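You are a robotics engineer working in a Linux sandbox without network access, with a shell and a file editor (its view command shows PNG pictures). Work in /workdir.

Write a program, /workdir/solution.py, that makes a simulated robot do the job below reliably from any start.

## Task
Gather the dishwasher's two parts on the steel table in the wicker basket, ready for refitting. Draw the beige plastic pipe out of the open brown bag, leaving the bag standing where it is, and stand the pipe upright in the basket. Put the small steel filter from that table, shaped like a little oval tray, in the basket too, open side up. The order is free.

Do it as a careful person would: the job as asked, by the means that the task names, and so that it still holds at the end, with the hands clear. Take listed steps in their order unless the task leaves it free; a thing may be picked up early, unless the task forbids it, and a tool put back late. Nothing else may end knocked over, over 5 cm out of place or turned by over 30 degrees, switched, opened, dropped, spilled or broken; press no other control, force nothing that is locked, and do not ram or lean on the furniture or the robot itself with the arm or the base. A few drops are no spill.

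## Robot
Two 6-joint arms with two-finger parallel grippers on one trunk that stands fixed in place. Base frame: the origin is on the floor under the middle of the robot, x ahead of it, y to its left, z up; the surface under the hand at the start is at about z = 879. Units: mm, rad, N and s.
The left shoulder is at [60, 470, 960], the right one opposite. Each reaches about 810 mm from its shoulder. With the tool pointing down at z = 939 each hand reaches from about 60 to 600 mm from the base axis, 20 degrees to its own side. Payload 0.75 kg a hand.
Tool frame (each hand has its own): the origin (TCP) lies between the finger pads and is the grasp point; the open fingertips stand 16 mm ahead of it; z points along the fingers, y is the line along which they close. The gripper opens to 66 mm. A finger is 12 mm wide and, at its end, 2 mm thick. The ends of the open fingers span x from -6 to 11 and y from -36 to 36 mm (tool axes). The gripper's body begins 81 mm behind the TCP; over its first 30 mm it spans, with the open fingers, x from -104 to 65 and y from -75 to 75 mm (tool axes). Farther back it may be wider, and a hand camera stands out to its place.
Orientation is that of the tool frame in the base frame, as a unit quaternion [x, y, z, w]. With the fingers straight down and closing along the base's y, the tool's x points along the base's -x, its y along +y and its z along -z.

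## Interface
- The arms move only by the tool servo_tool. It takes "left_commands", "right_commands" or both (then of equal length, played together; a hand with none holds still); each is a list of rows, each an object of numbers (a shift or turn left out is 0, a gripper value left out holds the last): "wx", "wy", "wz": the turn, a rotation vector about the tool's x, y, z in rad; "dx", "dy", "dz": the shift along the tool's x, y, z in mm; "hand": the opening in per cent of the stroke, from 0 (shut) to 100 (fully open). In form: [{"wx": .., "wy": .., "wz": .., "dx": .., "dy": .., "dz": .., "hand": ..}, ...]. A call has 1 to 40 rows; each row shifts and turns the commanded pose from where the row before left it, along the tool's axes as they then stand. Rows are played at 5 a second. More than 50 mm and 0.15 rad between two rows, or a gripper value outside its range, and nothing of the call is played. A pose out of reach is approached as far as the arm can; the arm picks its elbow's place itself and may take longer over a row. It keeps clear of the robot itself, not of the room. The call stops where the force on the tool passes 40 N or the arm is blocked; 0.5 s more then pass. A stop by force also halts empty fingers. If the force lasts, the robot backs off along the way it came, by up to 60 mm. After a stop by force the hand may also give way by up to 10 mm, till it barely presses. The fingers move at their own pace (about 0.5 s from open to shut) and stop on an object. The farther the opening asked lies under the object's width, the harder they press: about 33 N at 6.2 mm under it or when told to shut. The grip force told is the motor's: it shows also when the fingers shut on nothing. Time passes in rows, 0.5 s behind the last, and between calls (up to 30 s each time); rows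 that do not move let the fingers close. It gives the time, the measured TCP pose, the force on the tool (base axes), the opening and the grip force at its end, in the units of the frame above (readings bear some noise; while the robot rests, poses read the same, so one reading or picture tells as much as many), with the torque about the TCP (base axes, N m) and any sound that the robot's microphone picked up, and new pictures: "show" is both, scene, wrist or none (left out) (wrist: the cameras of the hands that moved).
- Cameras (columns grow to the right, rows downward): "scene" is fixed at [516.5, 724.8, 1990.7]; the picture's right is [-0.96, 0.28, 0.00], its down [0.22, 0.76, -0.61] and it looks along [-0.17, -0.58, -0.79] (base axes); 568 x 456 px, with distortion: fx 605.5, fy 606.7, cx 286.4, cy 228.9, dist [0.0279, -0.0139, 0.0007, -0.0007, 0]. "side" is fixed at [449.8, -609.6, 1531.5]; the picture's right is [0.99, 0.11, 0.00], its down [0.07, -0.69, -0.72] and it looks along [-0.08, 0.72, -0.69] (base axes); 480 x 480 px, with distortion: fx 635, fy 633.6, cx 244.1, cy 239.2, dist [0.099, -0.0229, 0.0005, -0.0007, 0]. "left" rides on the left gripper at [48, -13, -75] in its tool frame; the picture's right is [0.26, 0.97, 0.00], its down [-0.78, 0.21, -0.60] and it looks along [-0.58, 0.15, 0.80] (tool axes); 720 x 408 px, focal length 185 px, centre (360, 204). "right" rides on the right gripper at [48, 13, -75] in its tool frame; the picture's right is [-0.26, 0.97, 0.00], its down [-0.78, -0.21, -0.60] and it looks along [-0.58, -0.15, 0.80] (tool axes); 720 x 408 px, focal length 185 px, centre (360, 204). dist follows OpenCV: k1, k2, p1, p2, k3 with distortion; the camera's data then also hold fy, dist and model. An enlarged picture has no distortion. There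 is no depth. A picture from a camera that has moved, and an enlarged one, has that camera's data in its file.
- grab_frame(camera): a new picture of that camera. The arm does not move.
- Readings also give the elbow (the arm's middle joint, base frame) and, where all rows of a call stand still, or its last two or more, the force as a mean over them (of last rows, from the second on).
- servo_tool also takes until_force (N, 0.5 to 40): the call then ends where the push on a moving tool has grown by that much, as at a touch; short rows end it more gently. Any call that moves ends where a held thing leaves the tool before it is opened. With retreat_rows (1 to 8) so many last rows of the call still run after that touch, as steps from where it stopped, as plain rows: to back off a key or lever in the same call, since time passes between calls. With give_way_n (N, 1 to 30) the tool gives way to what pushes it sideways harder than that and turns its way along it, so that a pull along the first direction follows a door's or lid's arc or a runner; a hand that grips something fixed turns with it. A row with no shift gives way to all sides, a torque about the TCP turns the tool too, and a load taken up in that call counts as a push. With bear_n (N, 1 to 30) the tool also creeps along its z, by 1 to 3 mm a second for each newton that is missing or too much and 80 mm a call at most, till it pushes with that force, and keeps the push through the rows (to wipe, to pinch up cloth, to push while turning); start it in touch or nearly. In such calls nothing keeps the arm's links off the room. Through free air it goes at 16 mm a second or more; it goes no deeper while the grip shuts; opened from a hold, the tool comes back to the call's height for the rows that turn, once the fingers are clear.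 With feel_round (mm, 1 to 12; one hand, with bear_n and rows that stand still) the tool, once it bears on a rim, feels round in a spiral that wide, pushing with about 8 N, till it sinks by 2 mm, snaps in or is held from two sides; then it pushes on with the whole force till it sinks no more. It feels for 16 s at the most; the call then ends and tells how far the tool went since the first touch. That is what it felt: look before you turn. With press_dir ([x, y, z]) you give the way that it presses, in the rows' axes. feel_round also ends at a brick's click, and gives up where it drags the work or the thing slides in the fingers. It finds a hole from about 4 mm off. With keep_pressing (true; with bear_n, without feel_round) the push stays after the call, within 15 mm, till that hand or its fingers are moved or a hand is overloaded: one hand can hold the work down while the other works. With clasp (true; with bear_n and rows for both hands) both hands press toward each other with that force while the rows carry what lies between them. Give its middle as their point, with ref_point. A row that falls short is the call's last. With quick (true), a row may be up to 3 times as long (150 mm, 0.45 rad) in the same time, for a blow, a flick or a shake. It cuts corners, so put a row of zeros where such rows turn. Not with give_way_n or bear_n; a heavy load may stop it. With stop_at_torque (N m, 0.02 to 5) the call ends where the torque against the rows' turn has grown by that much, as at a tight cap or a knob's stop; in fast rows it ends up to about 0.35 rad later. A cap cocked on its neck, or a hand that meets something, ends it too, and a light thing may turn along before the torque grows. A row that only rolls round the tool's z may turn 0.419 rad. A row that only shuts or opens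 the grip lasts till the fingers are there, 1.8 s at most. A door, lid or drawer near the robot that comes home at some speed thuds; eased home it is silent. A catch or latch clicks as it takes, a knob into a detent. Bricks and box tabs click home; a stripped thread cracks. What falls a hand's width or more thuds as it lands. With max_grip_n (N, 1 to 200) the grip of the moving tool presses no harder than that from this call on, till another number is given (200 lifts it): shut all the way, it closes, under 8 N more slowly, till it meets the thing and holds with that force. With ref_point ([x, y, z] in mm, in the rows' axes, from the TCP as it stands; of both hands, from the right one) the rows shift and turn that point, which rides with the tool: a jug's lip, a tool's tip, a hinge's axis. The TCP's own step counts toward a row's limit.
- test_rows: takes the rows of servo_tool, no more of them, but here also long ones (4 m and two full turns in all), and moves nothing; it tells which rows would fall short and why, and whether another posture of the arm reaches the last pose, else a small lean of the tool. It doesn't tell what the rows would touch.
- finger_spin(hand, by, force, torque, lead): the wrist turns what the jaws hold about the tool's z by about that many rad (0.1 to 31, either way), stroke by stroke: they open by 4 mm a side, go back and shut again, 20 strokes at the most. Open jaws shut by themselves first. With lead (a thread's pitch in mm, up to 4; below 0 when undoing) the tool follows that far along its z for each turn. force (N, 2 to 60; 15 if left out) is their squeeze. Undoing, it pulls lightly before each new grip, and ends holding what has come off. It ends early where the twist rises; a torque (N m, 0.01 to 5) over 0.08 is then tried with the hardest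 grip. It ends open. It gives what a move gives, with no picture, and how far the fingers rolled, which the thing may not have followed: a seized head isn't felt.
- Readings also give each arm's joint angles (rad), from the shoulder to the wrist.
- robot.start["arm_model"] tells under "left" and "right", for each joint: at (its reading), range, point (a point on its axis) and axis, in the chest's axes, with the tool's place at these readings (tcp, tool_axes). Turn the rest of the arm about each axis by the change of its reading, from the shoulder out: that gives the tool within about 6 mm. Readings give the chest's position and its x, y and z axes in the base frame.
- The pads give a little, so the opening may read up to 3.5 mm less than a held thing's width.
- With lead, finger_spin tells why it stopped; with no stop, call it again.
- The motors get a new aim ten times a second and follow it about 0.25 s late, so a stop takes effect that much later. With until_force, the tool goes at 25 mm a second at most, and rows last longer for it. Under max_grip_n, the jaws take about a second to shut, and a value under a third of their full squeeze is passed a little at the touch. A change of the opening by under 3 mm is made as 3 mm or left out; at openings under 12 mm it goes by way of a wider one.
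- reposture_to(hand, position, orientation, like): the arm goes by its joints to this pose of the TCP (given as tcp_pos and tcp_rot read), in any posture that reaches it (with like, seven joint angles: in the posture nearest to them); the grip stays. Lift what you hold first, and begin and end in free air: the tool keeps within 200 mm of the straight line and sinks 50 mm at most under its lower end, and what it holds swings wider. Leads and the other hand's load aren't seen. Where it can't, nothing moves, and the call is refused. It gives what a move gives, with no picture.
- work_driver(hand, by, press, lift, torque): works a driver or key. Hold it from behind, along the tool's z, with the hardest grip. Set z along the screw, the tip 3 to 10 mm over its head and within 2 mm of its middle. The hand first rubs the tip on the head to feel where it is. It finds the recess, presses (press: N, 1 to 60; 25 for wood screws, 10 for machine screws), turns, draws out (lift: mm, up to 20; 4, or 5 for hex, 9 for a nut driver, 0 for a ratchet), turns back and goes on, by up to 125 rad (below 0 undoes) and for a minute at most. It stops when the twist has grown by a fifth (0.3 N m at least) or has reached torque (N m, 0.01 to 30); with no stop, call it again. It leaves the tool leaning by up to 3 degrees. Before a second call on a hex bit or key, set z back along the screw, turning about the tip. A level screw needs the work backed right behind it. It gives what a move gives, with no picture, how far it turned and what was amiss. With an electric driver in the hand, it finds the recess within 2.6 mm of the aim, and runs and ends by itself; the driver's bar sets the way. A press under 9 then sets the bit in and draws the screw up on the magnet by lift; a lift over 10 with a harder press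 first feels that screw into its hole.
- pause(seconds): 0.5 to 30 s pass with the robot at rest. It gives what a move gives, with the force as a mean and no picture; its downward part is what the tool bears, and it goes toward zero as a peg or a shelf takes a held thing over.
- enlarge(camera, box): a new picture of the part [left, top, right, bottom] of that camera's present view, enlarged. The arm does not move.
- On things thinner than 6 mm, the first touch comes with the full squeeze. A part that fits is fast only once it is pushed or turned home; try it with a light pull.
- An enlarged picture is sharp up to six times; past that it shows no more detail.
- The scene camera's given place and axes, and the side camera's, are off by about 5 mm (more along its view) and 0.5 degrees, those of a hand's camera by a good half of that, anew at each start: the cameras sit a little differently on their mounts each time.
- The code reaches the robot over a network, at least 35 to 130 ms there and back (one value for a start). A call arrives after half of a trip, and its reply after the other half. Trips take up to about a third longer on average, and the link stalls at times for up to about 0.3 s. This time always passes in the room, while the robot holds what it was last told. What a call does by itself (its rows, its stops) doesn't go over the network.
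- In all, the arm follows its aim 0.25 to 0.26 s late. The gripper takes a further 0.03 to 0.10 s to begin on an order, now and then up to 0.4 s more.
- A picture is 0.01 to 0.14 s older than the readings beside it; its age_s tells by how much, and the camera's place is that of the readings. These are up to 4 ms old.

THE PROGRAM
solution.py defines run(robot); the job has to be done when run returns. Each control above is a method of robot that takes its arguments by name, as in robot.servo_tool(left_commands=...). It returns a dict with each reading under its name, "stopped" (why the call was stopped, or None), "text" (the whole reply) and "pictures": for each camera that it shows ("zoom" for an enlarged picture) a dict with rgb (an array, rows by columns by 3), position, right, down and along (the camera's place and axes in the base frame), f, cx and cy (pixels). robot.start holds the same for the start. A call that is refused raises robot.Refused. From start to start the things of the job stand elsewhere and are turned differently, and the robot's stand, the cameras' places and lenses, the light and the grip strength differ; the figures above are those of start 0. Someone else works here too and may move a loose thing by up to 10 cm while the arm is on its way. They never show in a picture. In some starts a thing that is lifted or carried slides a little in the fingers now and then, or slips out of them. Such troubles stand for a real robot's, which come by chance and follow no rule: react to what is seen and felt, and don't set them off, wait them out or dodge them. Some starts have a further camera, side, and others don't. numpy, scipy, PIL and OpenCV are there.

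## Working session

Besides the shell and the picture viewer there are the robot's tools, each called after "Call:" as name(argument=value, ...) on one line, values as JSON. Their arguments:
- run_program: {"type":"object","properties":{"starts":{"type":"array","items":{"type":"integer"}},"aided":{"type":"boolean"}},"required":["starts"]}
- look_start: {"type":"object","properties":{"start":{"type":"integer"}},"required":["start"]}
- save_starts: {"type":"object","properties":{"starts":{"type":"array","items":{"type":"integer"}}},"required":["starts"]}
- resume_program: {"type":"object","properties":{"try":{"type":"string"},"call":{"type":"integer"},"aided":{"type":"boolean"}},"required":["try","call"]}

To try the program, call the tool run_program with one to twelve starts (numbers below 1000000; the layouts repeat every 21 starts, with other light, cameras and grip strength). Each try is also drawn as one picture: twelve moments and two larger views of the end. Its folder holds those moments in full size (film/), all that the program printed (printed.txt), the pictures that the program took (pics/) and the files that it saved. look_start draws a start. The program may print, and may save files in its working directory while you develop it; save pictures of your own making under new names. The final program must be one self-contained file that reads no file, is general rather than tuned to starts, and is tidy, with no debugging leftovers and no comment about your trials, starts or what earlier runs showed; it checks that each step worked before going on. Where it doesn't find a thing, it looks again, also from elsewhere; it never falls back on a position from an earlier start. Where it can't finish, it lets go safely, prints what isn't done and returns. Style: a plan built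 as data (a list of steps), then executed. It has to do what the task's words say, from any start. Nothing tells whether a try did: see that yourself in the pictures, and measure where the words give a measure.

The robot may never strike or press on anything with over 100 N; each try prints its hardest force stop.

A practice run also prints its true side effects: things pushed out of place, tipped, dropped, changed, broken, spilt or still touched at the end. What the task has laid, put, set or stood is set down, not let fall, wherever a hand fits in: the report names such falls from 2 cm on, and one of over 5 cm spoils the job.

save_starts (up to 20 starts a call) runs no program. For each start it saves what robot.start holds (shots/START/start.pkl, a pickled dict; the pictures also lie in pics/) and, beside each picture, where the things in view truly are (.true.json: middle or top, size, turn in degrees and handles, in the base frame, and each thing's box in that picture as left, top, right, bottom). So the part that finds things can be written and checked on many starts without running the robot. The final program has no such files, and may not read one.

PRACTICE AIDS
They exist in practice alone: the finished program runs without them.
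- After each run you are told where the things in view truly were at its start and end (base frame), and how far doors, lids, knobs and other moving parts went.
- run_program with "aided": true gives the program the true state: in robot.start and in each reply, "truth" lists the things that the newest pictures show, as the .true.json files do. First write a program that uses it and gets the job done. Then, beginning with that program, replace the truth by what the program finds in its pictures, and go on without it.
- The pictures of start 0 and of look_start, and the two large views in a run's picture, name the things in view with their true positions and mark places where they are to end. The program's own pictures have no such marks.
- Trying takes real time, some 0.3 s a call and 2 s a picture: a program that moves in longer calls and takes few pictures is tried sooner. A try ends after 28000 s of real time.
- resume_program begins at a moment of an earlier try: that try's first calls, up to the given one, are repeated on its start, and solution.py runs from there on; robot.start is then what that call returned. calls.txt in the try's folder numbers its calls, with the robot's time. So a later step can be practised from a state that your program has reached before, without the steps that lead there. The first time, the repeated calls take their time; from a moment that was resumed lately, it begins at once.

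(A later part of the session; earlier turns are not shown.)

Call:
run_program(starts=[945000,945001,945002,945003,945004,945005,945006,945007,945008,945009,945010])

```text
start 945000: the program ran to its end; ended at 170 s after 93 calls; force stops 0; side effects: none; picture: runs/033_start945000/film.png
truly, at the start (base frame, mm): dishwasher overflow pipe middle [401.0, -150.0, 968.0], turned 180.0 degrees; bread basket middle [391.0, 16.0, 911.0], turned 176.0 degrees; dishwasher filter middle [505.0, 196.0, 895.0], turned -59.0 degrees; bag of sugar middle [401.0, -150.0, 948.0], turned 180.0 degrees; long steel pan middle [500.0, 368.0, 929.0], turned 180.0 degrees; spoon drawer middle [460.0, -2.0, 758.0], slid to 0.0 (shut 0.0, open 384.0)
truly, at the end (base frame, mm): dishwasher overflow pipe middle [336.0, 47.0, 969.0], turned -145.0 degrees; bread basket middle [391.0, 16.0, 911.0], turned 176.0 degrees; dishwasher filter middle [421.0, 10.0, 899.0], turned -151.0 degrees; wash rack middle [575.0, -614.0, 921.0], turned -90.0 degrees; hood washer spray arm middle [575.0, -614.0, 808.0], turned to 0.0 degrees (shut 0.0, open 360.0); hood washer power switch middle [261.0, -464.0, 728.0], turned to -0.0 degrees (shut 0.0, open 50.0); long steel pan middle [500.0, 368.0, 929.0], turned 180.0 degrees; bag of sugar middle [401.0, -150.0, 948.0], turned 180.0 degrees
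truly, parts that move: spoon drawer slides from 0 (shut) to 384 (open) mm: 0 at the start, 0 to 0 on the way, 0 at the end; hood washer spray arm turns from 0 (shut) to 360 (open) degrees: 0 at the start, 0 to 0 on the way, 0 at the end; hood washer power switch turns from 0 (shut) to 50 (open) degrees: -0 at the start, -0 to -0 on the way, -0 at the end; ramekin drawer slides from 0 (shut) to 384 (open) mm: 0 at the start, 0 to 0 on the way, 0 at the end; cutlery dryer start button slides from 0 (shut) to 5 (open) mm: -0 at the start, -0 to -0 on the way, -0 at the end
reach for the filter: the filter is not where it was
Done: the filter lies in the basket, open side up
Done: the pipe stands upright in the basket

start 945001: the program ran to its end; ended at 123 s after 64 calls; force stops 0; side effects: dw filter was dropped, not set down; dishwasher filter was let fall 9 cm into its place; picture: runs/033_start945001/film.png
truly, at the start (base frame, mm): dishwasher overflow pipe middle [441.0, -150.0, 968.0], turned 180.0 degrees; bread basket middle [477.0, 26.0, 911.0], turned -2.0 degrees; dishwasher filter middle [434.0, 189.0, 895.0], turned 164.0 degrees; bag of sugar middle [441.0, -150.0, 948.0], turned 180.0 degrees; long steel pan middle [550.0, 368.0, 929.0], turned -180.0 degrees
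truly, at the end (base frame, mm): dishwasher overflow pipe middle [544.0, -3.0, 969.0], turned -142.0 degrees; bread basket middle [477.0, 26.0, 911.0], turned -2.0 degrees; dishwasher filter middle [454.0, 39.0, 899.0], turned 157.0 degrees; fork middle [500.0, 638.0, 884.0], turned 180.0 degrees; wash rack middle [625.0, -614.0, 921.0], turned -90.0 degrees; hood washer spray arm middle [625.0, -614.0, 808.0], turned to 0.0 degrees (shut 0.0, open 360.0); hood washer power switch middle [311.0, -464.0, 728.0], turned to -0.0 degrees (shut 0.0, open 50.0); hood washer overflow pipe middle [391.0, -364.0, 720.0], turned -180.0 degrees; bag of sugar middle [441.0, -150.0, 948.0], turned -180.0 degrees
truly, parts that move: spoon drawer slides from 0 (shut) to 384 (open) mm: 0 at the start, 0 to 0 on the way, 0 at the end; hood washer spray arm turns from 0 (shut) to 360 (open) degrees: 0 at the start, 0 to 0 on the way, 0 at the end; hood washer power switch turns from 0 (shut) to 50 (open) degrees: -0 at the start, -0 to -0 on the way, -0 at the end; ramekin drawer slides from 0 (shut) to 384 (open) mm: 0 at the start, 0 to 0 on the way, 0 at the end
carry the filter over the basket: the load slipped out of the left hand
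Done: the filter lies in the basket, open side up
Done: the pipe stands upright in the basket

start 945002: the program ran to its end; ended at 218 s after 128 calls; force stops 0; side effects: none; picture: runs/033_start945002/film.png
truly, at the start (base frame, mm): dishwasher overflow pipe middle [656.0, -100.0, 968.0], turned 180.0 degrees; bread basket middle [599.0, 80.0, 911.0], turned -158.0 degrees; dishwasher filter middle [674.0, 256.0, 895.0], turned -15.0 degrees; hood washer start button middle [321.0, -804.0, 740.0], slid to -0.0 (shut 0.0, open 5.0)
truly, at the end (base frame, mm): dishwasher overflow pipe middle [553.0, 30.0, 969.0], turned -173.0 degrees; bread basket middle [599.0, 80.0, 911.0], turned -158.0 degrees; dishwasher filter middle [616.0, 91.0, 899.0], turned -24.0 degrees; fork middle [500.0, 688.0, 884.0], turned 180.0 degrees; soup spoon middle [500.0, 638.0, 884.0], turned -180.0 degrees; fork middle [500.0, 588.0, 884.0], turned 180.0 degrees; wash rack middle [625.0, -564.0, 921.0], turned -90.0 degrees; soup spoon middle [500.0, 538.0, 884.0], turned -180.0 degrees; hood washer spray arm middle [625.0, -564.0, 808.0], turned to 0.0 degrees (shut 0.0, open 360.0); hood washer power switch middle [311.0, -414.0, 728.0], turned to -0.0 degrees (shut 0.0, open 50.0); long steel pan middle [550.0, 418.0, 929.0], turned -180.0 degrees; hood washer overflow pipe middle [391.0, -314.0, 720.0], turned -180.0 degrees
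truly, parts that move: hood washer start button slides from 0 (shut) to 5 (open) mm: -0 at the start, -0 to -0 on the way, -0 at the end; hood washer power switch turns from 0 (shut) to 50 (open) degrees: -0 at the start, -0 to -0 on the way, -0 at the end; hood washer spray arm turns from 0 (shut) to 360 (open) degrees: 0 at the start, 0 to 0 on the way, 0 at the end; ramekin drawer slides from 0 (shut) to 384 (open) mm: 0 at the start, 0 to 0 on the way, 0 at the end; spoon drawer slides from 0 (shut) to 384 (open) mm: 0 at the start, 0 to 0 on the way, 0 at the end
draw the pipe out of the bag: the load slipped out of the right hand
draw the pipe out of the bag: the load slipped out of the right hand
Done: the filter lies in the basket, open side up
Done: the pipe stands upright in the basket

start 945003: the program ran to its end; ended at 145 s after 81 calls; force stops 0; side effects: none; picture: runs/033_start945003/film.png
truly, at the start (base frame, mm): dishwasher overflow pipe middle [595.0, -100.0, 968.0], turned 180.0 degrees; bread basket middle [568.0, 59.0, 911.0], turned -9.0 degrees; dishwasher filter middle [530.0, 206.0, 895.0], turned 4.0 degrees; wash rack middle [575.0, -564.0, 921.0], turned -90.0 degrees; hood washer spray arm middle [575.0, -564.0, 808.0], turned to 0.0 degrees (shut 0.0, open 360.0); spoon drawer middle [460.0, 48.0, 758.0], slid to 0.0 (shut 0.0, open 384.0); bag of sugar middle [595.0, -100.0, 948.0], turned 180.0 degrees; long steel pan middle [500.0, 418.0, 929.0], turned -180.0 degrees
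truly, at the end (base frame, mm): dishwasher overflow pipe middle [507.0, 85.0, 969.0], turned -151.0 degrees; bread basket middle [568.0, 59.0, 911.0], turned -9.0 degrees; dishwasher filter middle [605.0, 46.0, 899.0], turned 30.0 degrees; wash rack middle [575.0, -564.0, 921.0], turned -90.0 degrees; fork middle [450.0, 588.0, 884.0], turned 180.0 degrees; soup spoon middle [450.0, 538.0, 884.0], turned -180.0 degrees; hood washer spray arm middle [575.0, -564.0, 808.0], turned to 0.0 degrees (shut 0.0, open 360.0); long steel pan middle [500.0, 418.0, 929.0], turned -180.0 degrees; hood washer power switch middle [261.0, -414.0, 728.0], turned to -0.0 degrees (shut 0.0, open 50.0); ramekin drawer middle [460.0, 488.0, 758.0], slid to 0.0 (shut 0.0, open 384.0)
truly, parts that move: hood washer spray arm turns from 0 (shut) to 360 (open) degrees: 0 at the start, 0 to 0 on the way, 0 at the end; spoon drawer slides from 0 (shut) to 384 (open) mm: 0 at the start, 0 to 0 on the way, 0 at the end; ramekin drawer slides from 0 (shut) to 384 (open) mm: 0 at the start, 0 to 0 on the way, 0 at the end; hood washer power switch turns from 0 (shut) to 50 (open) degrees: -0 at the start, -0 to -0 on the way, -0 at the end; hood washer start button slides from 0 (shut) to 5 (open) mm: -0 at the start, -0 to -0 on the way, -0 at the end
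Done: the filter lies in the basket, open side up
Done: the pipe stands upright in the basket

start 945004: the program ran to its end; ended at 211 s after 117 calls; force stops 4, the hardest at 40 N; side effects: none; picture: runs/033_start945004/film.png
truly, at the start (base frame, mm): dishwasher overflow pipe middle [520.0, -104.0, 968.0], turned 180.0 degrees; bread basket middle [577.0, 61.0, 911.0], turned 14.0 degrees; dishwasher filter middle [491.0, 276.0, 895.0], turned -128.0 degrees; bag of sugar middle [520.0, -104.0, 948.0], turned 180.0 degrees; spoon drawer middle [460.0, 98.0, 758.0], slid to 0.0 (shut 0.0, open 384.0)
truly, at the end (base frame, mm): dishwasher overflow pipe middle [508.0, 69.0, 969.0], turned -175.0 degrees; bread basket middle [577.0, 61.0, 911.0], turned 14.0 degrees; dishwasher filter middle [606.0, 52.0, 899.0], turned 141.0 degrees; fork middle [450.0, 638.0, 884.0], turned 180.0 degrees; soup spoon middle [450.0, 588.0, 884.0], turned -180.0 degrees; wash rack middle [575.0, -514.0, 921.0], turned -90.0 degrees; long steel pan middle [500.0, 468.0, 929.0], turned -180.0 degrees; hood washer spray arm middle [575.0, -514.0, 808.0], turned to 0.0 degrees (shut 0.0, open 360.0); ramekin drawer middle [460.0, 538.0, 758.0], slid to 0.0 (shut 0.0, open 384.0); hood washer power switch middle [261.0, -364.0, 728.0], turned to -0.0 degrees (shut 0.0, open 50.0)
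truly, parts that move: spoon drawer slides from 0 (shut) to 384 (open) mm: 0 at the start, 0 to 0 on the way, 0 at the end; ramekin drawer slides from 0 (shut) to 384 (open) mm: 0 at the start, 0 to 0 on the way, 0 at the end; hood washer power switch turns from 0 (shut) to 50 (open) degrees: -0 at the start, -0 to -0 on the way, -0 at the end; hood washer spray arm turns from 0 (shut) to 360 (open) degrees: 0 at the start, 0 to 0 on the way, 0 at the end; hood washer start button slides from 0 (shut) to 5 (open) mm: -0 at the start, -0 to -0 on the way, -0 at the end
pinch the filter and lift it: the load slipped out of the left hand
reach for the filter: the filter is not where it was
Done: the filter lies in the basket, open side up
Done: the pipe stands upright in the basket

start 945005: the program ran to its end; ended at 145 s after 79 calls; force stops 0; side effects: none; picture: runs/033_start945005/film.png
truly, at the start (base frame, mm): dishwasher overflow pipe middle [460.0, -150.0, 968.0], turned 180.0 degrees; bread basket middle [563.0, 113.0, 911.0], turned -166.0 degrees; dishwasher filter middle [339.0, 187.0, 895.0], turned -21.0 degrees; bag of sugar middle [460.0, -150.0, 948.0], turned 180.0 degrees; long steel pan middle [500.0, 368.0, 929.0], turned -180.0 degrees; soup spoon middle [450.0, 488.0, 884.0], turned -180.0 degrees; spoon drawer middle [460.0, -2.0, 758.0], slid to 0.0 (shut 0.0, open 384.0); fork middle [450.0, 538.0, 884.0], turned 180.0 degrees
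truly, at the end (base frame, mm): dishwasher overflow pipe middle [511.0, 75.0, 969.0], turned -135.0 degrees; bread basket middle [563.0, 113.0, 911.0], turned -166.0 degrees; dishwasher filter middle [605.0, 116.0, 899.0], turned -42.0 degrees; soup spoon middle [450.0, 588.0, 884.0], turned -180.0 degrees; wash rack middle [575.0, -614.0, 921.0], turned -90.0 degrees; fork middle [450.0, 538.0, 884.0], turned 180.0 degrees; soup spoon middle [450.0, 488.0, 884.0], turned -180.0 degrees; hood washer spray arm middle [575.0, -614.0, 808.0], turned to 0.0 degrees (shut 0.0, open 360.0); hood washer power switch middle [261.0, -464.0, 728.0], turned to -0.0 degrees (shut 0.0, open 50.0); long steel pan middle [500.0, 368.0, 929.0], turned -180.0 degrees
truly, parts that move: spoon drawer slides from 0 (shut) to 384 (open) mm: 0 at the start, 0 to 0 on the way, 0 at the end; ramekin drawer slides from 0 (shut) to 384 (open) mm: 0 at the start, 0 to 0 on the way, 0 at the end; hood washer spray arm turns from 0 (shut) to 360 (open) degrees: 0 at the start, 0 to 0 on the way, 0 at the end; hood washer power switch turns from 0 (shut) to 50 (open) degrees: -0 at the start, -0 to -0 on the way, -0 at the end
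Done: the filter lies in the basket, open side up
Done: the pipe stands upright in the basket

start 945006: the program ran to its end; ended at 174 s after 100 calls; force stops 6, the hardest at 40 N; side effects: none; picture: runs/033_start945006/film.png
truly, at the start (base frame, mm): dishwasher overflow pipe middle [570.0, -149.0, 968.0], turned 180.0 degrees; bread basket middle [585.0, -4.0, 911.0], turned 171.0 degrees; dishwasher filter middle [564.0, 184.0, 895.0], turned -140.0 degrees; hood washer start button middle [321.0, -754.0, 740.0], slid to -0.0 (shut 0.0, open 5.0)
truly, at the end (base frame, mm): dishwasher overflow pipe middle [526.0, 35.0, 969.0], turned -162.0 degrees; bread basket middle [585.0, -4.0, 911.0], turned 171.0 degrees; dishwasher filter middle [608.0, -4.0, 899.0], turned -152.0 degrees; soup spoon middle [500.0, 688.0, 884.0], turned -180.0 degrees; fork middle [500.0, 738.0, 884.0], turned 180.0 degrees; fork middle [500.0, 638.0, 884.0], turned 180.0 degrees; soup spoon middle [500.0, 588.0, 884.0], turned -180.0 degrees; wash rack middle [625.0, -514.0, 921.0], turned -90.0 degrees; hood washer spray arm middle [625.0, -514.0, 808.0], turned to 0.0 degrees (shut 0.0, open 360.0); long steel pan middle [550.0, 468.0, 929.0], turned -180.0 degrees; hood washer start button middle [321.0, -754.0, 740.0], slid to -0.0 (shut 0.0, open 5.0); hood washer power switch middle [311.0, -364.0, 728.0], turned to -0.0 degrees (shut 0.0, open 50.0); ramekin drawer middle [510.0, 538.0, 758.0], slid to 0.0 (shut 0.0, open 384.0)
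truly, parts that move: hood washer start button slides from 0 (shut) to 5 (open) mm: -0 at the start, -0 to -0 on the way, -0 at the end; spoon drawer slides from 0 (shut) to 384 (open) mm: 0 at the start, 0 to 0 on the way, 0 at the end; ramekin drawer slides from 0 (shut) to 384 (open) mm: 0 at the start, 0 to 0 on the way, 0 at the end; hood washer spray arm turns from 0 (shut) to 360 (open) degrees: 0 at the start, 0 to 0 on the way, 0 at the end; hood washer power switch turns from 0 (shut) to 50 (open) degrees: -0 at the start, -0 to -0 on the way, -0 at the end
reach for the filter: the filter is not where it was
Done: the filter lies in the basket, open side up
Done: the pipe stands upright in the basket

start 945007: the program ran to its end; ended at 151 s after 86 calls; force stops 2, the hardest at 40 N; side effects: none; picture: runs/033_start945007/film.png
truly, at the start (base frame, mm): dishwasher overflow pipe middle [696.0, -100.0, 968.0], turned 180.0 degrees; bread basket middle [651.0, 57.0, 911.0], turned -165.0 degrees; dishwasher filter middle [549.0, 251.0, 895.0], turned -28.0 degrees; long steel pan middle [500.0, 418.0, 929.0], turned 180.0 degrees; spoon drawer middle [460.0, 48.0, 758.0], slid to 0.0 (shut 0.0, open 384.0)
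truly, at the end (base frame, mm): dishwasher overflow pipe middle [594.0, 11.0, 969.0], turned 179.0 degrees; bread basket middle [651.0, 57.0, 911.0], turned -165.0 degrees; dishwasher filter middle [668.0, 55.0, 899.0], turned -37.0 degrees; wash rack middle [575.0, -564.0, 921.0], turned -90.0 degrees; hood washer spray arm middle [575.0, -564.0, 808.0], turned to 0.0 degrees (shut 0.0, open 360.0); long steel pan middle [500.0, 418.0, 929.0], turned 180.0 degrees
truly, parts that move: spoon drawer slides from 0 (shut) to 384 (open) mm: 0 at the start, 0 to 0 on the way, 0 at the end; ramekin drawer slides from 0 (shut) to 384 (open) mm: 0 at the start, 0 to 0 on the way, 0 at the end; hood washer power switch turns from 0 (shut) to 50 (open) degrees: -0 at the start, -0 to -0 on the way, -0 at the end; hood washer spray arm turns from 0 (shut) to 360 (open) degrees: 0 at the start, 0 to 0 on the way, 0 at the end; hood washer start button slides from 0 (shut) to 5 (open) mm: -0 at the start, -0 to -0 on the way, -0 at the end
Done: the filter lies in the basket, open side up
Done: the pipe stands upright in the basket

start 945008: the program ran to its end; ended at 144 s after 79 calls; force stops 0; side effects: none; picture: runs/033_start945008/film.png
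truly, at the start (base frame, mm): dishwasher overflow pipe middle [467.0, -100.0, 968.0], turned 180.0 degrees; bread basket middle [507.0, 45.0, 911.0], turned -178.0 degrees; dishwasher filter middle [542.0, 244.0, 895.0], turned -34.0 degrees; bag of sugar middle [467.0, -100.0, 948.0], turned 180.0 degrees
truly, at the end (base frame, mm): dishwasher overflow pipe middle [443.0, 71.0, 969.0], turned -147.0 degrees; bread basket middle [507.0, 45.0, 911.0], turned -178.0 degrees; dishwasher filter middle [526.0, 39.0, 899.0], turned -56.0 degrees; wash rack middle [625.0, -564.0, 921.0], turned -90.0 degrees; soup spoon middle [500.0, 538.0, 884.0], turned 180.0 degrees; hood washer spray arm middle [625.0, -564.0, 808.0], turned to 0.0 degrees (shut 0.0, open 360.0); hood washer start button middle [321.0, -804.0, 740.0], slid to -0.0 (shut 0.0, open 5.0); long steel pan middle [550.0, 418.0, 929.0], turned 180.0 degrees
truly, parts that move: spoon drawer slides from 0 (shut) to 384 (open) mm: 0 at the start, 0 to 0 on the way, 0 at the end; hood washer power switch turns from 0 (shut) to 50 (open) degrees: -0 at the start, -0 to -0 on the way, -0 at the end; hood washer spray arm turns from 0 (shut) to 360 (open) degrees: 0 at the start, 0 to 0 on the way, 0 at the end; hood washer start button slides from 0 (shut) to 5 (open) mm: -0 at the start, -0 to -0 on the way, -0 at the end; ramekin drawer slides from 0 (shut) to 384 (open) mm: 0 at the start, 0 to 0 on the way, 0 at the end
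Done: the filter lies in the basket, open side up
Done: the pipe stands upright in the basket

start 945009: the program ran to its end; ended at 136 s after 79 calls; force stops 0; side effects: none; picture: runs/033_start945009/film.png
truly, at the start (base frame, mm): dishwasher overflow pipe middle [570.0, -88.0, 968.0], turned 180.0 degrees; bread basket middle [554.0, 69.0, 911.0], turned -18.0 degrees; dishwasher filter middle [472.0, 289.0, 895.0], turned -33.0 degrees; wash rack middle [625.0, -514.0, 921.0], turned -90.0 degrees; hood washer spray arm middle [625.0, -514.0, 808.0], turned to 0.0 degrees (shut 0.0, open 360.0); hood washer power switch middle [311.0, -364.0, 728.0], turned to -0.0 degrees (shut 0.0, open 50.0); hood washer overflow pipe middle [391.0, -264.0, 720.0], turned -180.0 degrees; hood washer start button middle [321.0, -754.0, 740.0], slid to -0.0 (shut 0.0, open 5.0); bag of sugar middle [570.0, -88.0, 948.0], turned 180.0 degrees
truly, at the end (base frame, mm): dishwasher overflow pipe middle [491.0, 59.0, 969.0], turned -152.0 degrees; bread basket middle [554.0, 69.0, 911.0], turned -18.0 degrees; dishwasher filter middle [568.0, 60.0, 899.0], turned -69.0 degrees; fork middle [500.0, 638.0, 884.0], turned 180.0 degrees; soup spoon middle [500.0, 588.0, 884.0], turned -180.0 degrees; wash rack middle [625.0, -514.0, 921.0], turned -90.0 degrees; hood washer spray arm middle [625.0, -514.0, 808.0], turned to 0.0 degrees (shut 0.0, open 360.0); long steel pan middle [550.0, 468.0, 929.0], turned -180.0 degrees; hood washer power switch middle [311.0, -364.0, 728.0], turned to -0.0 degrees (shut 0.0, open 50.0); ramekin drawer middle [510.0, 538.0, 758.0], slid to 0.0 (shut 0.0, open 384.0)
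truly, parts that move: hood washer spray arm turns from 0 (shut) to 360 (open) degrees: 0 at the start, 0 to 0 on the way, 0 at the end; hood washer power switch turns from 0 (shut) to 50 (open) degrees: -0 at the start, -0 to -0 on the way, -0 at the end; hood washer start button slides from 0 (shut) to 5 (open) mm: -0 at the start, -0 to -0 on the way, -0 at the end; spoon drawer slides from 0 (shut) to 384 (open) mm: 0 at the start, 0 to 0 on the way, 0 at the end; ramekin drawer slides from 0 (shut) to 384 (open) mm: 0 at the start, 0 to 0 on the way, 0 at the end
Done: the filter lies in the basket, open side up
Done: the pipe stands upright in the basket

start 945010: the program ran to its end; ended at 155 s after 88 calls; force stops 1, the hardest at 40 N; side effects: none; picture: runs/033_start945010/film.png
truly, at the start (base frame, mm): dishwasher overflow pipe middle [620.0, -100.0, 968.0], turned 180.0 degrees; bread basket middle [680.0, 88.0, 911.0], turned -140.0 degrees; dishwasher filter middle [461.0, 225.0, 895.0], turned 156.0 degrees; wash rack middle [575.0, -564.0, 921.0], turned -90.0 degrees; hood washer spray arm middle [575.0, -564.0, 808.0], turned to 0.0 degrees (shut 0.0, open 360.0); hood washer power switch middle [261.0, -414.0, 728.0], turned to -0.0 degrees (shut 0.0, open 50.0); hood washer overflow pipe middle [341.0, -314.0, 720.0], turned -180.0 degrees; spoon drawer middle [460.0, 48.0, 758.0], slid to 0.0 (shut 0.0, open 384.0); long steel pan middle [500.0, 418.0, 929.0], turned -180.0 degrees; bag of sugar middle [620.0, -100.0, 948.0], turned 180.0 degrees
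truly, at the end (base frame, mm): dishwasher overflow pipe middle [596.0, 60.0, 969.0], turned -165.0 degrees; bread basket middle [681.0, 87.0, 911.0], turned -140.0 degrees; dishwasher filter middle [682.0, 91.0, 899.0], turned 130.0 degrees; fork middle [450.0, 688.0, 884.0], turned 180.0 degrees; soup spoon middle [450.0, 638.0, 884.0], turned -180.0 degrees; fork middle [450.0, 588.0, 884.0], turned 180.0 degrees; wash rack middle [575.0, -564.0, 921.0], turned -90.0 degrees; soup spoon middle [450.0, 538.0, 884.0], turned -180.0 degrees; hood washer spray arm middle [575.0, -564.0, 808.0], turned to 0.0 degrees (shut 0.0, open 360.0); long steel pan middle [500.0, 418.0, 929.0], turned -180.0 degrees; hood washer power switch middle [261.0, -414.0, 728.0], turned to -0.0 degrees (shut 0.0, open 50.0); ramekin drawer middle [460.0, 488.0, 758.0], slid to 0.0 (shut 0.0, open 384.0); hood washer start button middle [271.0, -804.0, 740.0], slid to -0.0 (shut 0.0, open 5.0)
truly, parts that move: hood washer spray arm turns from 0 (shut) to 360 (open) degrees: 0 at the start, 0 to 0 on the way, 0 at the end; hood washer power switch turns from 0 (shut) to 50 (open) degrees: -0 at the start, -0 to -0 on the way, -0 at the end; spoon drawer slides from 0 (shut) to 384 (open) mm: 0 at the start, 0 to 0 on the way, 0 at the end; ramekin drawer slides from 0 (shut) to 384 (open) mm: 0 at the start, 0 to 0 on the way, 0 at the end; hood washer start button slides from 0 (shut) to 5 (open) mm: -0 at the start, -0 to -0 on the way, -0 at the end
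Done: the filter lies in the basket, open side up
Done: the pipe stands upright in the basket
```

```bash
cd /workdir && md5sum solution.py old/final_v2.py && ls && ls runs | tail -15 && cat runs/033_start945001/printed.txt && wc -l src/*.py
```

```text
c81e2d0b720a6874c2160f9d0e15d446  solution.py
c81e2d0b720a6874c2160f9d0e15d446  old/final_v2.py
bag.txt
build.sh
calls.py
cap.pkl
cap_old.pkl
capdata.py
capview.py
chan.py
chk.py
data.py
dev_log.py
e1.py
e2.py
e3.py
e4.py
e5.py
e6.py
ends.py
gaps.py
lib0.py
lightscan.py
marks.py
mont.py
moved.npy
moves.py
old
pics
rep.py
runs
shots
show.py
sink.py
slide.py
slips.py
solution.py
src
start0
summ.py
t.py
t2.py
t3.py
t_bag.py
t_cap.py
t_cap2.py
t_dim.py
t_false.py
t_family.py
t_held.py
t_held2.py
t_in.py
t_moved.py
t_opt.py
t_pipe.py
t_pipe0.py
t_plan.py
t_plan2.py
t_plan3.py
t_plan4.py
t_reach.py
t_show.py
t_sum.py
t_tr.py
t_tr2.py
t_vis.py
t_wrist.py
view
vis0.py
032_start0
032_start14
032_start7
032_start840020
033_start945000
033_start945001
033_start945002
033_start945003
033_start945004
033_start945005
033_start945006
033_start945007
033_start945008
033_start945009
033_start945010
carry the filter over the basket: the load slipped out of the left hand
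Done: the filter lies in the basket, open side up
Done: the pipe stands upright in the basket
  103 src/a_head.py
   72 src/b_kin.py
  103 src/c_room.py
  135 src/d_plan.py
  153 src/e_arm.py
  327 src/f_vis.py
  482 src/g_job.py
 1375 total
```

```bash
cd /workdir && cat src/g_job.py
```

```text
# ---------------------------------------------------------------- the job

PARK_LEFT, LOOK_HEADINGS = 0.8, (-0.6, -0.95, -0.25)
CAP_OUTLOOKS = (105.0, 55.0), (65.0, 75.0), (78.0, 35.0)  # How far back from the grip, and how far above it.
CAMERA_DOUBT = 64.0  # How far two cameras may disagree on a place.


class Job:
    """What is known of the table, and the steps of the plan.

    Cameras and arms all err a little, so every place is reckoned from the basket as it was last surveyed.
    """

    def __init__(self, robot):
        self.robot, readings = robot, dict(robot.start)
        self.left, self.right = Arm(robot, "left", readings), Arm(robot, "right", readings)
        self.cameras = robot.start["pictures"]
        self.grey = {camera: grey_balance(picture) for camera, picture in self.cameras.items()}
        self.basket = self.bag = self.pan = self.tray = self.pipe = None
        self.surveyor = self.pinch = self.target = None
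        self.walls_tried = []

    # ------------------------------------------------------------ looking

    def fixed_view(self, camera):
        """The table, enlarged, without what the arms and their loads hide."""
        corners = vector(*np.meshgrid(np.add(WORK_X, [-60, 60]), WORK_Y, [TABLE, TABLE + PIPE.height]))
        pixels = np.stack(View(self.cameras[camera], 0.0).project(corners.reshape(-1, 3)), -1)
        box = np.clip([pixels.min(0), pixels.max(0)], 0, self.cameras[camera]["rgb"].shape[1::-1])
        try:
            picture = self.robot.enlarge(camera=camera, box=box.astype(int).ravel().tolist())["pictures"]["zoom"]
        except self.robot.Refused:
            picture = self.robot.grab_frame(camera=camera)["pictures"][camera]
        view = View(picture, self.grey[camera])
        for arm, shape in ((self.left, FILTER), (self.right, PIPE)):
            _, wrist, elbow = arm.chain(arm.joints)
            view.hide(arm.tool.carry(np.vstack(arm.parts(FULL_OPENING))))
            for link in ([arm.shoulder, elbow], [elbow, wrist]):
                view.hide(np.array(link), 40.0)
            if arm.load is not None:
                view.hide(arm.held.carry(shape.hull()))
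        return view

    def hand_view(self, arm):
        """A picture from the hand, levelled by the room's edges, which also tells how the hand truly points."""
        picture = self.robot.grab_frame(camera=arm.hand)["pictures"][arm.hand]
        view = View(picture, self.grey[arm.hand], height_doubt=6.0 if arm.load is None else 0.0)
        mount = arm.chain(arm.joints)[0].inverse() @ view.camera
        view.camera = arm.tool @ mount
        for part in arm.parts(round(arm.opening))[:3]:
            view.hide(arm.tool.carry(part))
        skew = room_skew(view, 3 if arm.levelled else 10)
        if skew is not None:
            arm.skew, arm.levelled = skew @ arm.skew, True
            view.camera = arm.tool @ mount
        return view

    def overlook(self, heading):
        self.left.swing(self.left.folded(heading, z=1130.0, pitch=1.1))
        return self.hand_view(self.left)

    def viewpoints(self):
        """The fixed cameras, then the left hand's camera from several places, each with its name."""
        for camera in ("side", "scene") if self.surveyor == "side" else ("scene", "side"):
            if camera in self.cameras:
                yield camera, self.fixed_view(camera)
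        for heading in LOOK_HEADINGS if self.right.load is None else ():
            yield "left", self.overlook(heading)

    def find(self, thing, views, expected=None, allowed=None):
        """Search view after view, first where the thing is expected, until a sighting is sure."""
        sightings = []
        for camera, view in views:
            if expected is not None:
                sightings.append((thing.near(view, expected, 24.0), camera, view))
            if thing is not THE_PIPE and not (sightings and sightings[-1][0].trust > thing.sure):
                sightings.append((thing.find(view, allowed), camera, view))
            seen, camera, view = max(sightings, key=lambda sighting: sighting[0].trust)
            as_expected = expected is not None and np.linalg.norm(seen.pose.pos - expected.pos) < 6
            if seen.trust > (0.8 if as_expected else 1.0) * thing.sure:
                break
        if seen.trust < 0.8 * thing.sure:
            raise Setback(f"the {thing.name} is not to be seen")
        return seen.pose, camera, view

    def survey(self):
        """Find the basket afresh, taking along what stands in it; gives the viewpoints for a further search."""
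        views, again = tee(self.viewpoints())
        seen, self.surveyor, _ = self.find(THE_BASKET, views, self.basket)
        basket = upright(*seen.pos[:2], TABLE + BASKET.height, seen.yaw)
        if self.basket is not None:
            basket = upright(*basket.pos, self.basket.yaw + wrapped(2 * (basket.yaw - self.basket.yaw)) / 2)
            self.tray, self.pipe = (basket @ self.basket.inverse() @ thing if self.holds(thing) else thing
                                    for thing in (self.tray, self.pipe))
        self.basket = basket
        return again

    def locate(self, thing, views, expected=None, allowed=None):
        """Find a thing, and reckon its place from the basket if that shows in the same view."""
        pose, _, view = self.find(thing, views, expected, allowed)
        basket = THE_BASKET.near(view, self.basket, CAMERA_DOUBT)
        return pose.moved(self.basket.pos - basket.pose.pos) if basket.match > 0.55 and basket.share > 0.4 else pose

    def holds(self, thing):
        """Whether the middle of a thing lies within the basket's wall."""
        return thing is not None and wall_gap(self.basket, thing.pos) > 10

    def align(self, arm, view, reach=0.0):
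        """Correct the arm by the basket in its hand's view; False if the basket is plainly not where it was."""
        seen = THE_BASKET.near(view, self.basket, reach) if reach else THE_BASKET.track(view, self.basket, 4.0)
        if seen.share > 0.17 and seen.match > 0.6:
            arm.correct(view, self.basket.pos - seen.pose.pos)
        return seen.share < 0.17 or seen.match > 0.45

    def check_basket(self, arm, view):
        """Make sure, before a load is lowered, that nobody has moved the basket."""
        stayed = self.align(arm, view)
        if self.surveyor != "left":
            seen = THE_BASKET.track(self.fixed_view(self.surveyor), self.basket, 6.0)
            if seen.share > 0.35:
                stayed = seen.match > 0.5 and np.linalg.norm(seen.pose.pos - self.basket.pos) < 8
        if not stayed:
            raise Setback("the basket is not where it was")

    def obstacles(self, *more):
        known = [(BASKET, self.basket), (BAG, self.bag), (PAN, self.pan), *more]
        return [(shape, pose) for shape, pose in known if pose is not None]

    # ------------------------------------------------------------ postures

    def fold(self, arm, heading):
        """Draw the hand in toward its shoulder, low enough for the hood, and turn it to a heading."""
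        here, radius = arm.bearing(arm.tool.pos), np.hypot(*(arm.tool.pos - arm.shoulder)[:2])
        if arm is self.right:
            arm.swing(arm.folded(here, radius, 1070.0, 0.9))
        arm.swing(arm.folded(here))
        arm.swing(arm.folded(heading))

    def park_right(self):
        """A heading at which the right arm is out of the scene camera's way."""
        return -0.3 if self.cameras["scene"]["position"][1] > 0 else -0.9

    def turned_over(self, q):
        """The folded posture from which the right hand, camera on top, goes on to q."""
        posture = self.right.folded(q[0], z=1060.0, pitch=0.5)
        posture[5] = 2.9 * np.sign(q[5])
        return posture

    def clear_view(self):
        self.fold(self.left, PARK_LEFT)
        self.fold(self.right, self.park_right())

    def withdraw_left(self):
        arm = self.left
        if arm.tool.pos[2] < 1030:
            arm.move(arm.raised(arm.tool, 1045 - arm.tool.pos[2]), step=15)
        if abs(arm.bearing(arm.tool.pos) - PARK_LEFT) > 0.15:
            arm.swing(arm.folded(np.clip(arm.bearing(arm.tool.pos), -0.6, PARK_LEFT), z=1130.0, pitch=1.1))
            arm.swing(arm.folded(PARK_LEFT))

    def withdraw_right(self):
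        arm = self.right
        if arm.load is not None:
            self.lift_pipe()
        elif arm.tool.rot[2, 0] > 0:
            if arm.opening < FULL_OPENING - 5:
                arm.set_fingers(FULL_OPENING)
            if self.pipe is not None and np.linalg.norm((arm.tool.pos - self.pipe.pos)[:2]) < 90:
                away = backed_off(arm.tool, 60.0, 0.0)
                arm.move(away.moved(UP * np.clip(1095 - away.pos[2], -60, 45)), step=15)
            waist = arm.joints[0]
            arm.swing(self.turned_over(arm.joints))
            arm.swing(arm.folded(waist))
            arm.swing(arm.folded(self.park_right()))

    def withdraw(self):
        self.withdraw_left()
        self.withdraw_right()

    # ------------------------------------------------------------ the filter

    def find_filter(self):
        views, again = tee(self.survey())
        if self.left.load is None:
            self.tray = self.locate(THE_LAID_FILTER if self.holds(self.tray) else THE_FILTER, views, self.tray)
        if self.bag is None:
            self.find_bag(again)

    def filter_is_in(self):
        return self.holds(self.tray) and wall_gap(self.basket, self.tray.carry(FILTER.ring(16))).min() > -6

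    def follow_tray(self, view, reach=0.0):
        """Refine the filter's place, and by its height the hand's; False if it is not seen where it was."""
        seen = THE_FILTER.near(view, self.tray, reach) if reach else THE_FILTER.track(view, self.tray, 4.0)
        found = seen.share > 0.35 and seen.match > 0.58
        if found:
            top = TABLE + FILTER.height + BASKET_FLOOR * self.holds(seen.pose)
            self.left.correct(view, UP * (top - seen.pose.pos[2]))
            self.tray = upright(*seen.pose.pos[:2], top, seen.pose.yaw)
        return found

    def overlook_filter(self):
        """See the basket, the filter and the pan beside it from the left hand."""
        view = self.overlook(np.clip(self.left.bearing(self.tray.pos) - 0.15, -0.9, -0.3))
        self.align(self.left, view, reach=CAMERA_DOUBT)
        self.follow_tray(view, reach=30.0)
        pan = THE_PAN.find(view, lambda spots: np.minimum(FILTER.across(self.tray, spots),
                                                          BASKET.across(self.basket, spots)) > 70)
        if pan.trust > 0.8 * THE_PAN.sure:
            self.pan = pan.pose

    def reach_for_filter(self):
        """Come over the filter by stages, looking again at each."""
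        arm = self.left
        for _ in range(2):
            self.pinch = plan_filter_grip(arm, self.tray, self.basket, self.obstacles((PIPE, self.pipe)),
                                          self.walls_tried)
            above = arm.raised(backed_off(self.tray @ filter_grip(*self.pinch), 60.0, 0.0), 80)
            if np.linalg.norm(above.pos - arm.tool.pos) < 12:
                break
            arm.swing(arm.solve(above)[0])
            view = self.hand_view(arm)
            self.align(arm, view)
            if not self.follow_tray(view, reach=30.0):
                raise Setback("the filter is not where it was")
        self.walls_tried.append(self.pinch[:2])
        arm.set_fingers(PINCH_OPENING)
        for rise in (64, 37):
            arm.move(arm.raised(self.tray @ filter_grip(*self.pinch), rise), within=4)
            if not self.follow_tray(self.hand_view(arm)):
                raise Setback("the filter is not where it was")

    def pinch_filter(self):
        arm = self.left
        arm.move(arm.raised(self.tray @ filter_grip(*self.pinch), 0), step=10, within=3)
        arm.set_fingers(0.0, force=20.0)
        if not 1.0 < arm.opening < 9.0:
            arm.set_fingers(RELEASE_OPENING)
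            raise Setback("the fingers missed the filter's wall")
        arm.load, arm.taken_at, self.tray = filter_grip(*self.pinch[:-1]), arm.tool, None
        arm.move(arm.raised(arm.tool, 130), step=15)

    def carry_filter(self):
        """Bring the filter over its spot in the basket, looking again on the way down."""
        arm = self.left
        self.target = plan_filter_place(arm, arm.load, self.basket, self.obstacles((PIPE, self.pipe)))
        for rise, step in ((120, 25), (OVER_RIM, 12)):
            arm.travel(arm.raised(self.target @ arm.load, rise), step)
            view = self.hand_view(arm)
            view.hide(arm.held.carry(FILTER.hull()), 8.0)
            self.check_basket(arm, view)

    def set_filter_down(self):
        arm = self.left
        tool = self.target @ arm.load
        arm.move(arm.raised(tool, 48), step=12, within=5)
        if not arm.touch_down(tool.pos[2] - 20):
            raise Setback("the filter does not come to rest on the basket's floor")
        arm.load, self.tray = None, self.target.righted()
        arm.set_fingers(RELEASE_OPENING)
        arm.move(arm.raised(tool, 80), step=12)
        view = self.hand_view(arm)
        self.align(arm, view)
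        if not self.follow_tray(view, reach=16.0):
            raise Setback("the filter is not seen lying in the basket")

    # ------------------------------------------------------------ the pipe

    def find_bag(self, views):
        self.bag = self.locate(THE_BAG, views, self.bag, lambda spots: BASKET.across(self.basket, spots) > 10)
        self.pipe = upright(*self.bag.pos + PIPE_OVER_BAG * UP)

    def find_pipe(self):
        """The pipe is held, or stands where it was set down, or else is to be sought in the bag."""
        views, again = tee(self.survey())
        if self.holds(self.pipe):
            with suppress(Setback):
                expected, self.pipe = self.pipe, None
                self.pipe = self.locate(THE_PIPE, views, expected)
        if self.right.load is None and not self.pipe_is_in():
            self.find_bag(again)

    def pipe_is_in(self):
        return self.holds(self.pipe)

    def pipe_surroundings(self):
        """The basket, the filter if it lies in it, and all that the right arm must keep clear of."""
        return self.basket, self.tray if self.holds(self.tray) else None, self.obstacles() + dishwasher(self.bag)

    def follow_cap(self, reach=0.0):
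        """Refine the place of the pipe and its bag from the hand, and by the cap's height the hand's."""
        view = self.hand_view(self.right)
        seen = THE_CAP.near(view, self.pipe, reach) if reach else THE_CAP.track(view, self.pipe, 4.0)
        if seen.share < 0.5 or seen.match < 0.52:
            raise Setback("the pipe's cap is not to be seen")
        self.pipe = upright(*seen.pose.pos[:2], TABLE + BAG_FLOOR + PIPE.height)
        self.bag = Pose(self.pipe.pos - PIPE_OVER_BAG * UP, self.bag.rot)
        self.right.correct(view, self.pipe.pos - seen.pose.pos)

    def face_pipe(self):
        """Turn the right hand's camera up and look for the cap, from several places if need be."""
        arm = self.right
        self.withdraw_left()
        self.target = plan_pipe_take(arm, self.pipe.pos, *self.pipe_surroundings())
        far, *others = (arm.solve(backed_off(self.target, *outlook))[0] for outlook in CAP_OUTLOOKS)
        for posture in (arm.folded(far[0]), self.turned_over(far), far):
            arm.swing(posture)
        arm.set_fingers(FULL_OPENING)
        for posture in others:
            with suppress(Setback):
                self.follow_cap(reach=CAMERA_DOUBT)
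                return
            arm.swing(posture)
        self.follow_cap(reach=CAMERA_DOUBT)

    def preview_basket(self):
        """Look at the basket from where the pipe will be stood, as the pipe will hide it then."""
        arm = self.right
        basket, tray, obstacles = self.pipe_surroundings()
        stand = plan_pipe_place(arm, pipe_grip(np.arcsin(-self.target.rot[2, 2])), basket, tray, obstacles)
        start = arm.goal
        arm.swing(plan_outlook(arm, start, stand, obstacles + [(PIPE, self.pipe)]))
        view = self.hand_view(arm)
        arm.swing(start)
        shift = arm.shift
        if not self.align(arm, view, reach=CAMERA_DOUBT):
            raise Setback("the basket is not where it was")
        self.pipe = self.pipe.moved(arm.shift - shift)
        self.follow_cap(reach=10.0)

    def reach_for_pipe(self):
        """Come to the cap from the side by stages, looking again at each."""
        arm = self.right
        self.target = self.pipe.inverse() @ plan_pipe_take(arm, self.pipe.pos, *self.pipe_surroundings())
        for distance, rise, step in ((STAND_OFF, 15.0, 15), (25.0, 4.0, 15), (0.0, 0.0, 10)):
            arm.move(backed_off(self.pipe @ self.target, distance, rise), step=step, within=3.5)
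            self.follow_cap()
        if np.linalg.norm((self.pipe @ self.target).pos - arm.tool.pos) > 3.5:
            arm.move(self.pipe @ self.target, step=6, within=3)

    def draw_pipe(self):
        arm = self.right
        arm.set_fingers(0.0, force=15.0)
        if not 28.0 < arm.opening < 45.0:
            raise Setback("the fingers missed the pipe")
        arm.load, arm.taken_at = self.pipe.inverse() @ arm.tool, arm.tool
        self.lift_pipe()

    def lift_pipe(self):
        """Straight up, until the foot is well over the bag's mouth or the arm is at full stretch."""
        arm = self.right
        rises = np.linspace(0, max(self.bag.pos[2] + 25 - foot(arm.held)[2], 0), 30)[:, None] * UP
        start = arm.pose(arm.goal)
        spare = arm.solve(start.moved(rises))[1]
        arm.move(start.moved(rises[spare >= min(spare[0], -2.0)][-1]), step=10, within=5)

    def measure_load(self):
        """See how the pipe lies in the fingers now; gives the view, with the pipe left out of it."""
        arm = self.right
        view = self.hand_view(arm)
        seen = held_pipe(view.unhidden(), arm.held)
        grip = (seen.pose if seen.match > 0.45 else arm.held).inverse() @ arm.tool
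        arm.load = upright(0.0, 0.0, 0.0, -np.arctan2(grip.rot[0, 1], -grip.rot[1, 1])) @ grip
        view.hide(arm.held.carry(PIPE.hull()))
        return view

    def carry_pipe(self):
        """Bring the pipe's foot clear of the bag, then down over its spot in the basket."""
        arm = self.right
        self.measure_load()
        if foot(arm.held)[2] < self.bag.pos[2] + 17:
            self.lift_pipe()
        above = plan_pipe_place(arm, arm.load, *self.pipe_surroundings()).moved(OVER_RIM * UP)
        arm.move(plan_detour(arm, arm.pose(arm.goal), above, arm.load, self.bag), step=20)
        arm.move(above, step=15, within=5)
        self.check_basket(arm, self.measure_load())
        self.target = plan_pipe_place(arm, arm.load, *self.pipe_surroundings())
        arm.move(self.target.moved(OVER_RIM * UP), step=15, within=5)

    def stand_pipe(self):
        arm = self.right
        arm.move(self.target.moved(24 * UP), step=10, within=3)
        if not arm.touch_down(self.target.pos[2] - 25):
            raise Setback("the pipe does not come to rest on the basket's floor")
        self.measure_load()
        if arm.held.tilt > 0.12 or arm.tool.pos[2] > self.target.pos[2] + 20:
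            raise Setback("the pipe would not stand there")
        self.pipe, arm.load = upright(*arm.held.pos), None
        arm.set_fingers(45.0)
        arm.set_fingers(FULL_OPENING)
        arm.move(backed_off(arm.tool), step=12)
        view = self.hand_view(arm)
        self.align(arm, view)
        seen = THE_PIPE.track(view, THE_CAP.near(view, self.pipe, 16.0).pose, 1.5, tilt=0.03)
        if seen.match < 0.4 or seen.pose.tilt > 0.1:
            raise Setback("the pipe is not seen standing")
        self.pipe = upright(*seen.pose.pos)

    # ------------------------------------------------------------ giving up

    def let_go(self):
        """Put what is still held back where it was taken, and open the fingers there."""
        for arm, opening in ((self.left, RELEASE_OPENING), (self.right, FULL_OPENING)):
            if arm.load is not None:
                arm.travel(arm.raised(arm.taken_at, max(arm.tool.pos[2] - arm.taken_at.pos[2], 25)))
                arm.move(arm.taken_at.moved(25 * UP), step=8, within=4)
                arm.touch_down(arm.taken_at.pos[2] - 20)
                arm.load = None
                arm.set_fingers(opening)


# ---------------------------------------------------------------- the plan

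@dataclass(frozen=True)
class Step:
    """An action, and the hand that must be empty for it, if any."""
    name: str
    action: Callable
    empty_hand: str = ""


@dataclass(frozen=True)
class Goal:
    """A look that tells whether the goal is reached, and the steps to take for as long as it is not."""
    name: str
    look: Callable
    reached: Callable
    steps: tuple


PLAN = [
    Goal("the filter lies in the basket, open side up", Job.find_filter, Job.filter_is_in, (
        Step("look over the filter", Job.overlook_filter, "left"),
        Step("reach for the filter", Job.reach_for_filter, "left"),
        Step("pinch the filter and lift it", Job.pinch_filter, "left"),
        Step("carry the filter over the basket", Job.carry_filter),
        Step("set the filter down", Job.set_filter_down))),
    Goal("the pipe stands upright in the basket", Job.find_pipe, Job.pipe_is_in, (
        Step("face the pipe", Job.face_pipe, "right"),
        Step("look into the basket", Job.preview_basket, "right"),
        Step("reach for the pipe", Job.reach_for_pipe, "right"),
        Step("draw the pipe out of the bag", Job.draw_pipe, "right"),
        Step("carry the pipe over the basket", Job.carry_pipe),
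        Step("stand the pipe", Job.stand_pipe))),
]
ATTEMPTS = 10


def attempt(name, action, job):
    """Run an action; False, with the reason printed, if it meets a setback."""
    try:
        action(job)
        return True
    except (Setback, job.robot.Refused) as setback:
        print(f"{name}: {setback}")
        return False


def pursue(goal, job):
    """Look, act and withdraw until the goal is seen to be reached; after a setback, begin with a new look."""
    for _ in range(ATTEMPTS):
        if attempt("look", goal.look, job):
            if goal.reached(job):
                return
            for step in goal.steps:
                skipped = step.empty_hand and getattr(job, step.empty_hand).load is not None
                if not skipped and not attempt(step.name, step.action, job):
                    break
        attempt("withdraw", Job.withdraw, job)
    attempt("let go", Job.let_go, job)
    attempt("withdraw", Job.withdraw, job)


def run(robot):
    job = Job(robot)
    attempt("clear the view", Job.clear_view, job)
    for goal in PLAN:
        pursue(goal, job)
    for goal in PLAN:
        done = attempt("last look", goal.look, job) and goal.reached(job)
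        print(("Done: " if done else "NOT DONE: ") + goal.name)
    attempt("withdraw", Job.withdraw, job)
```

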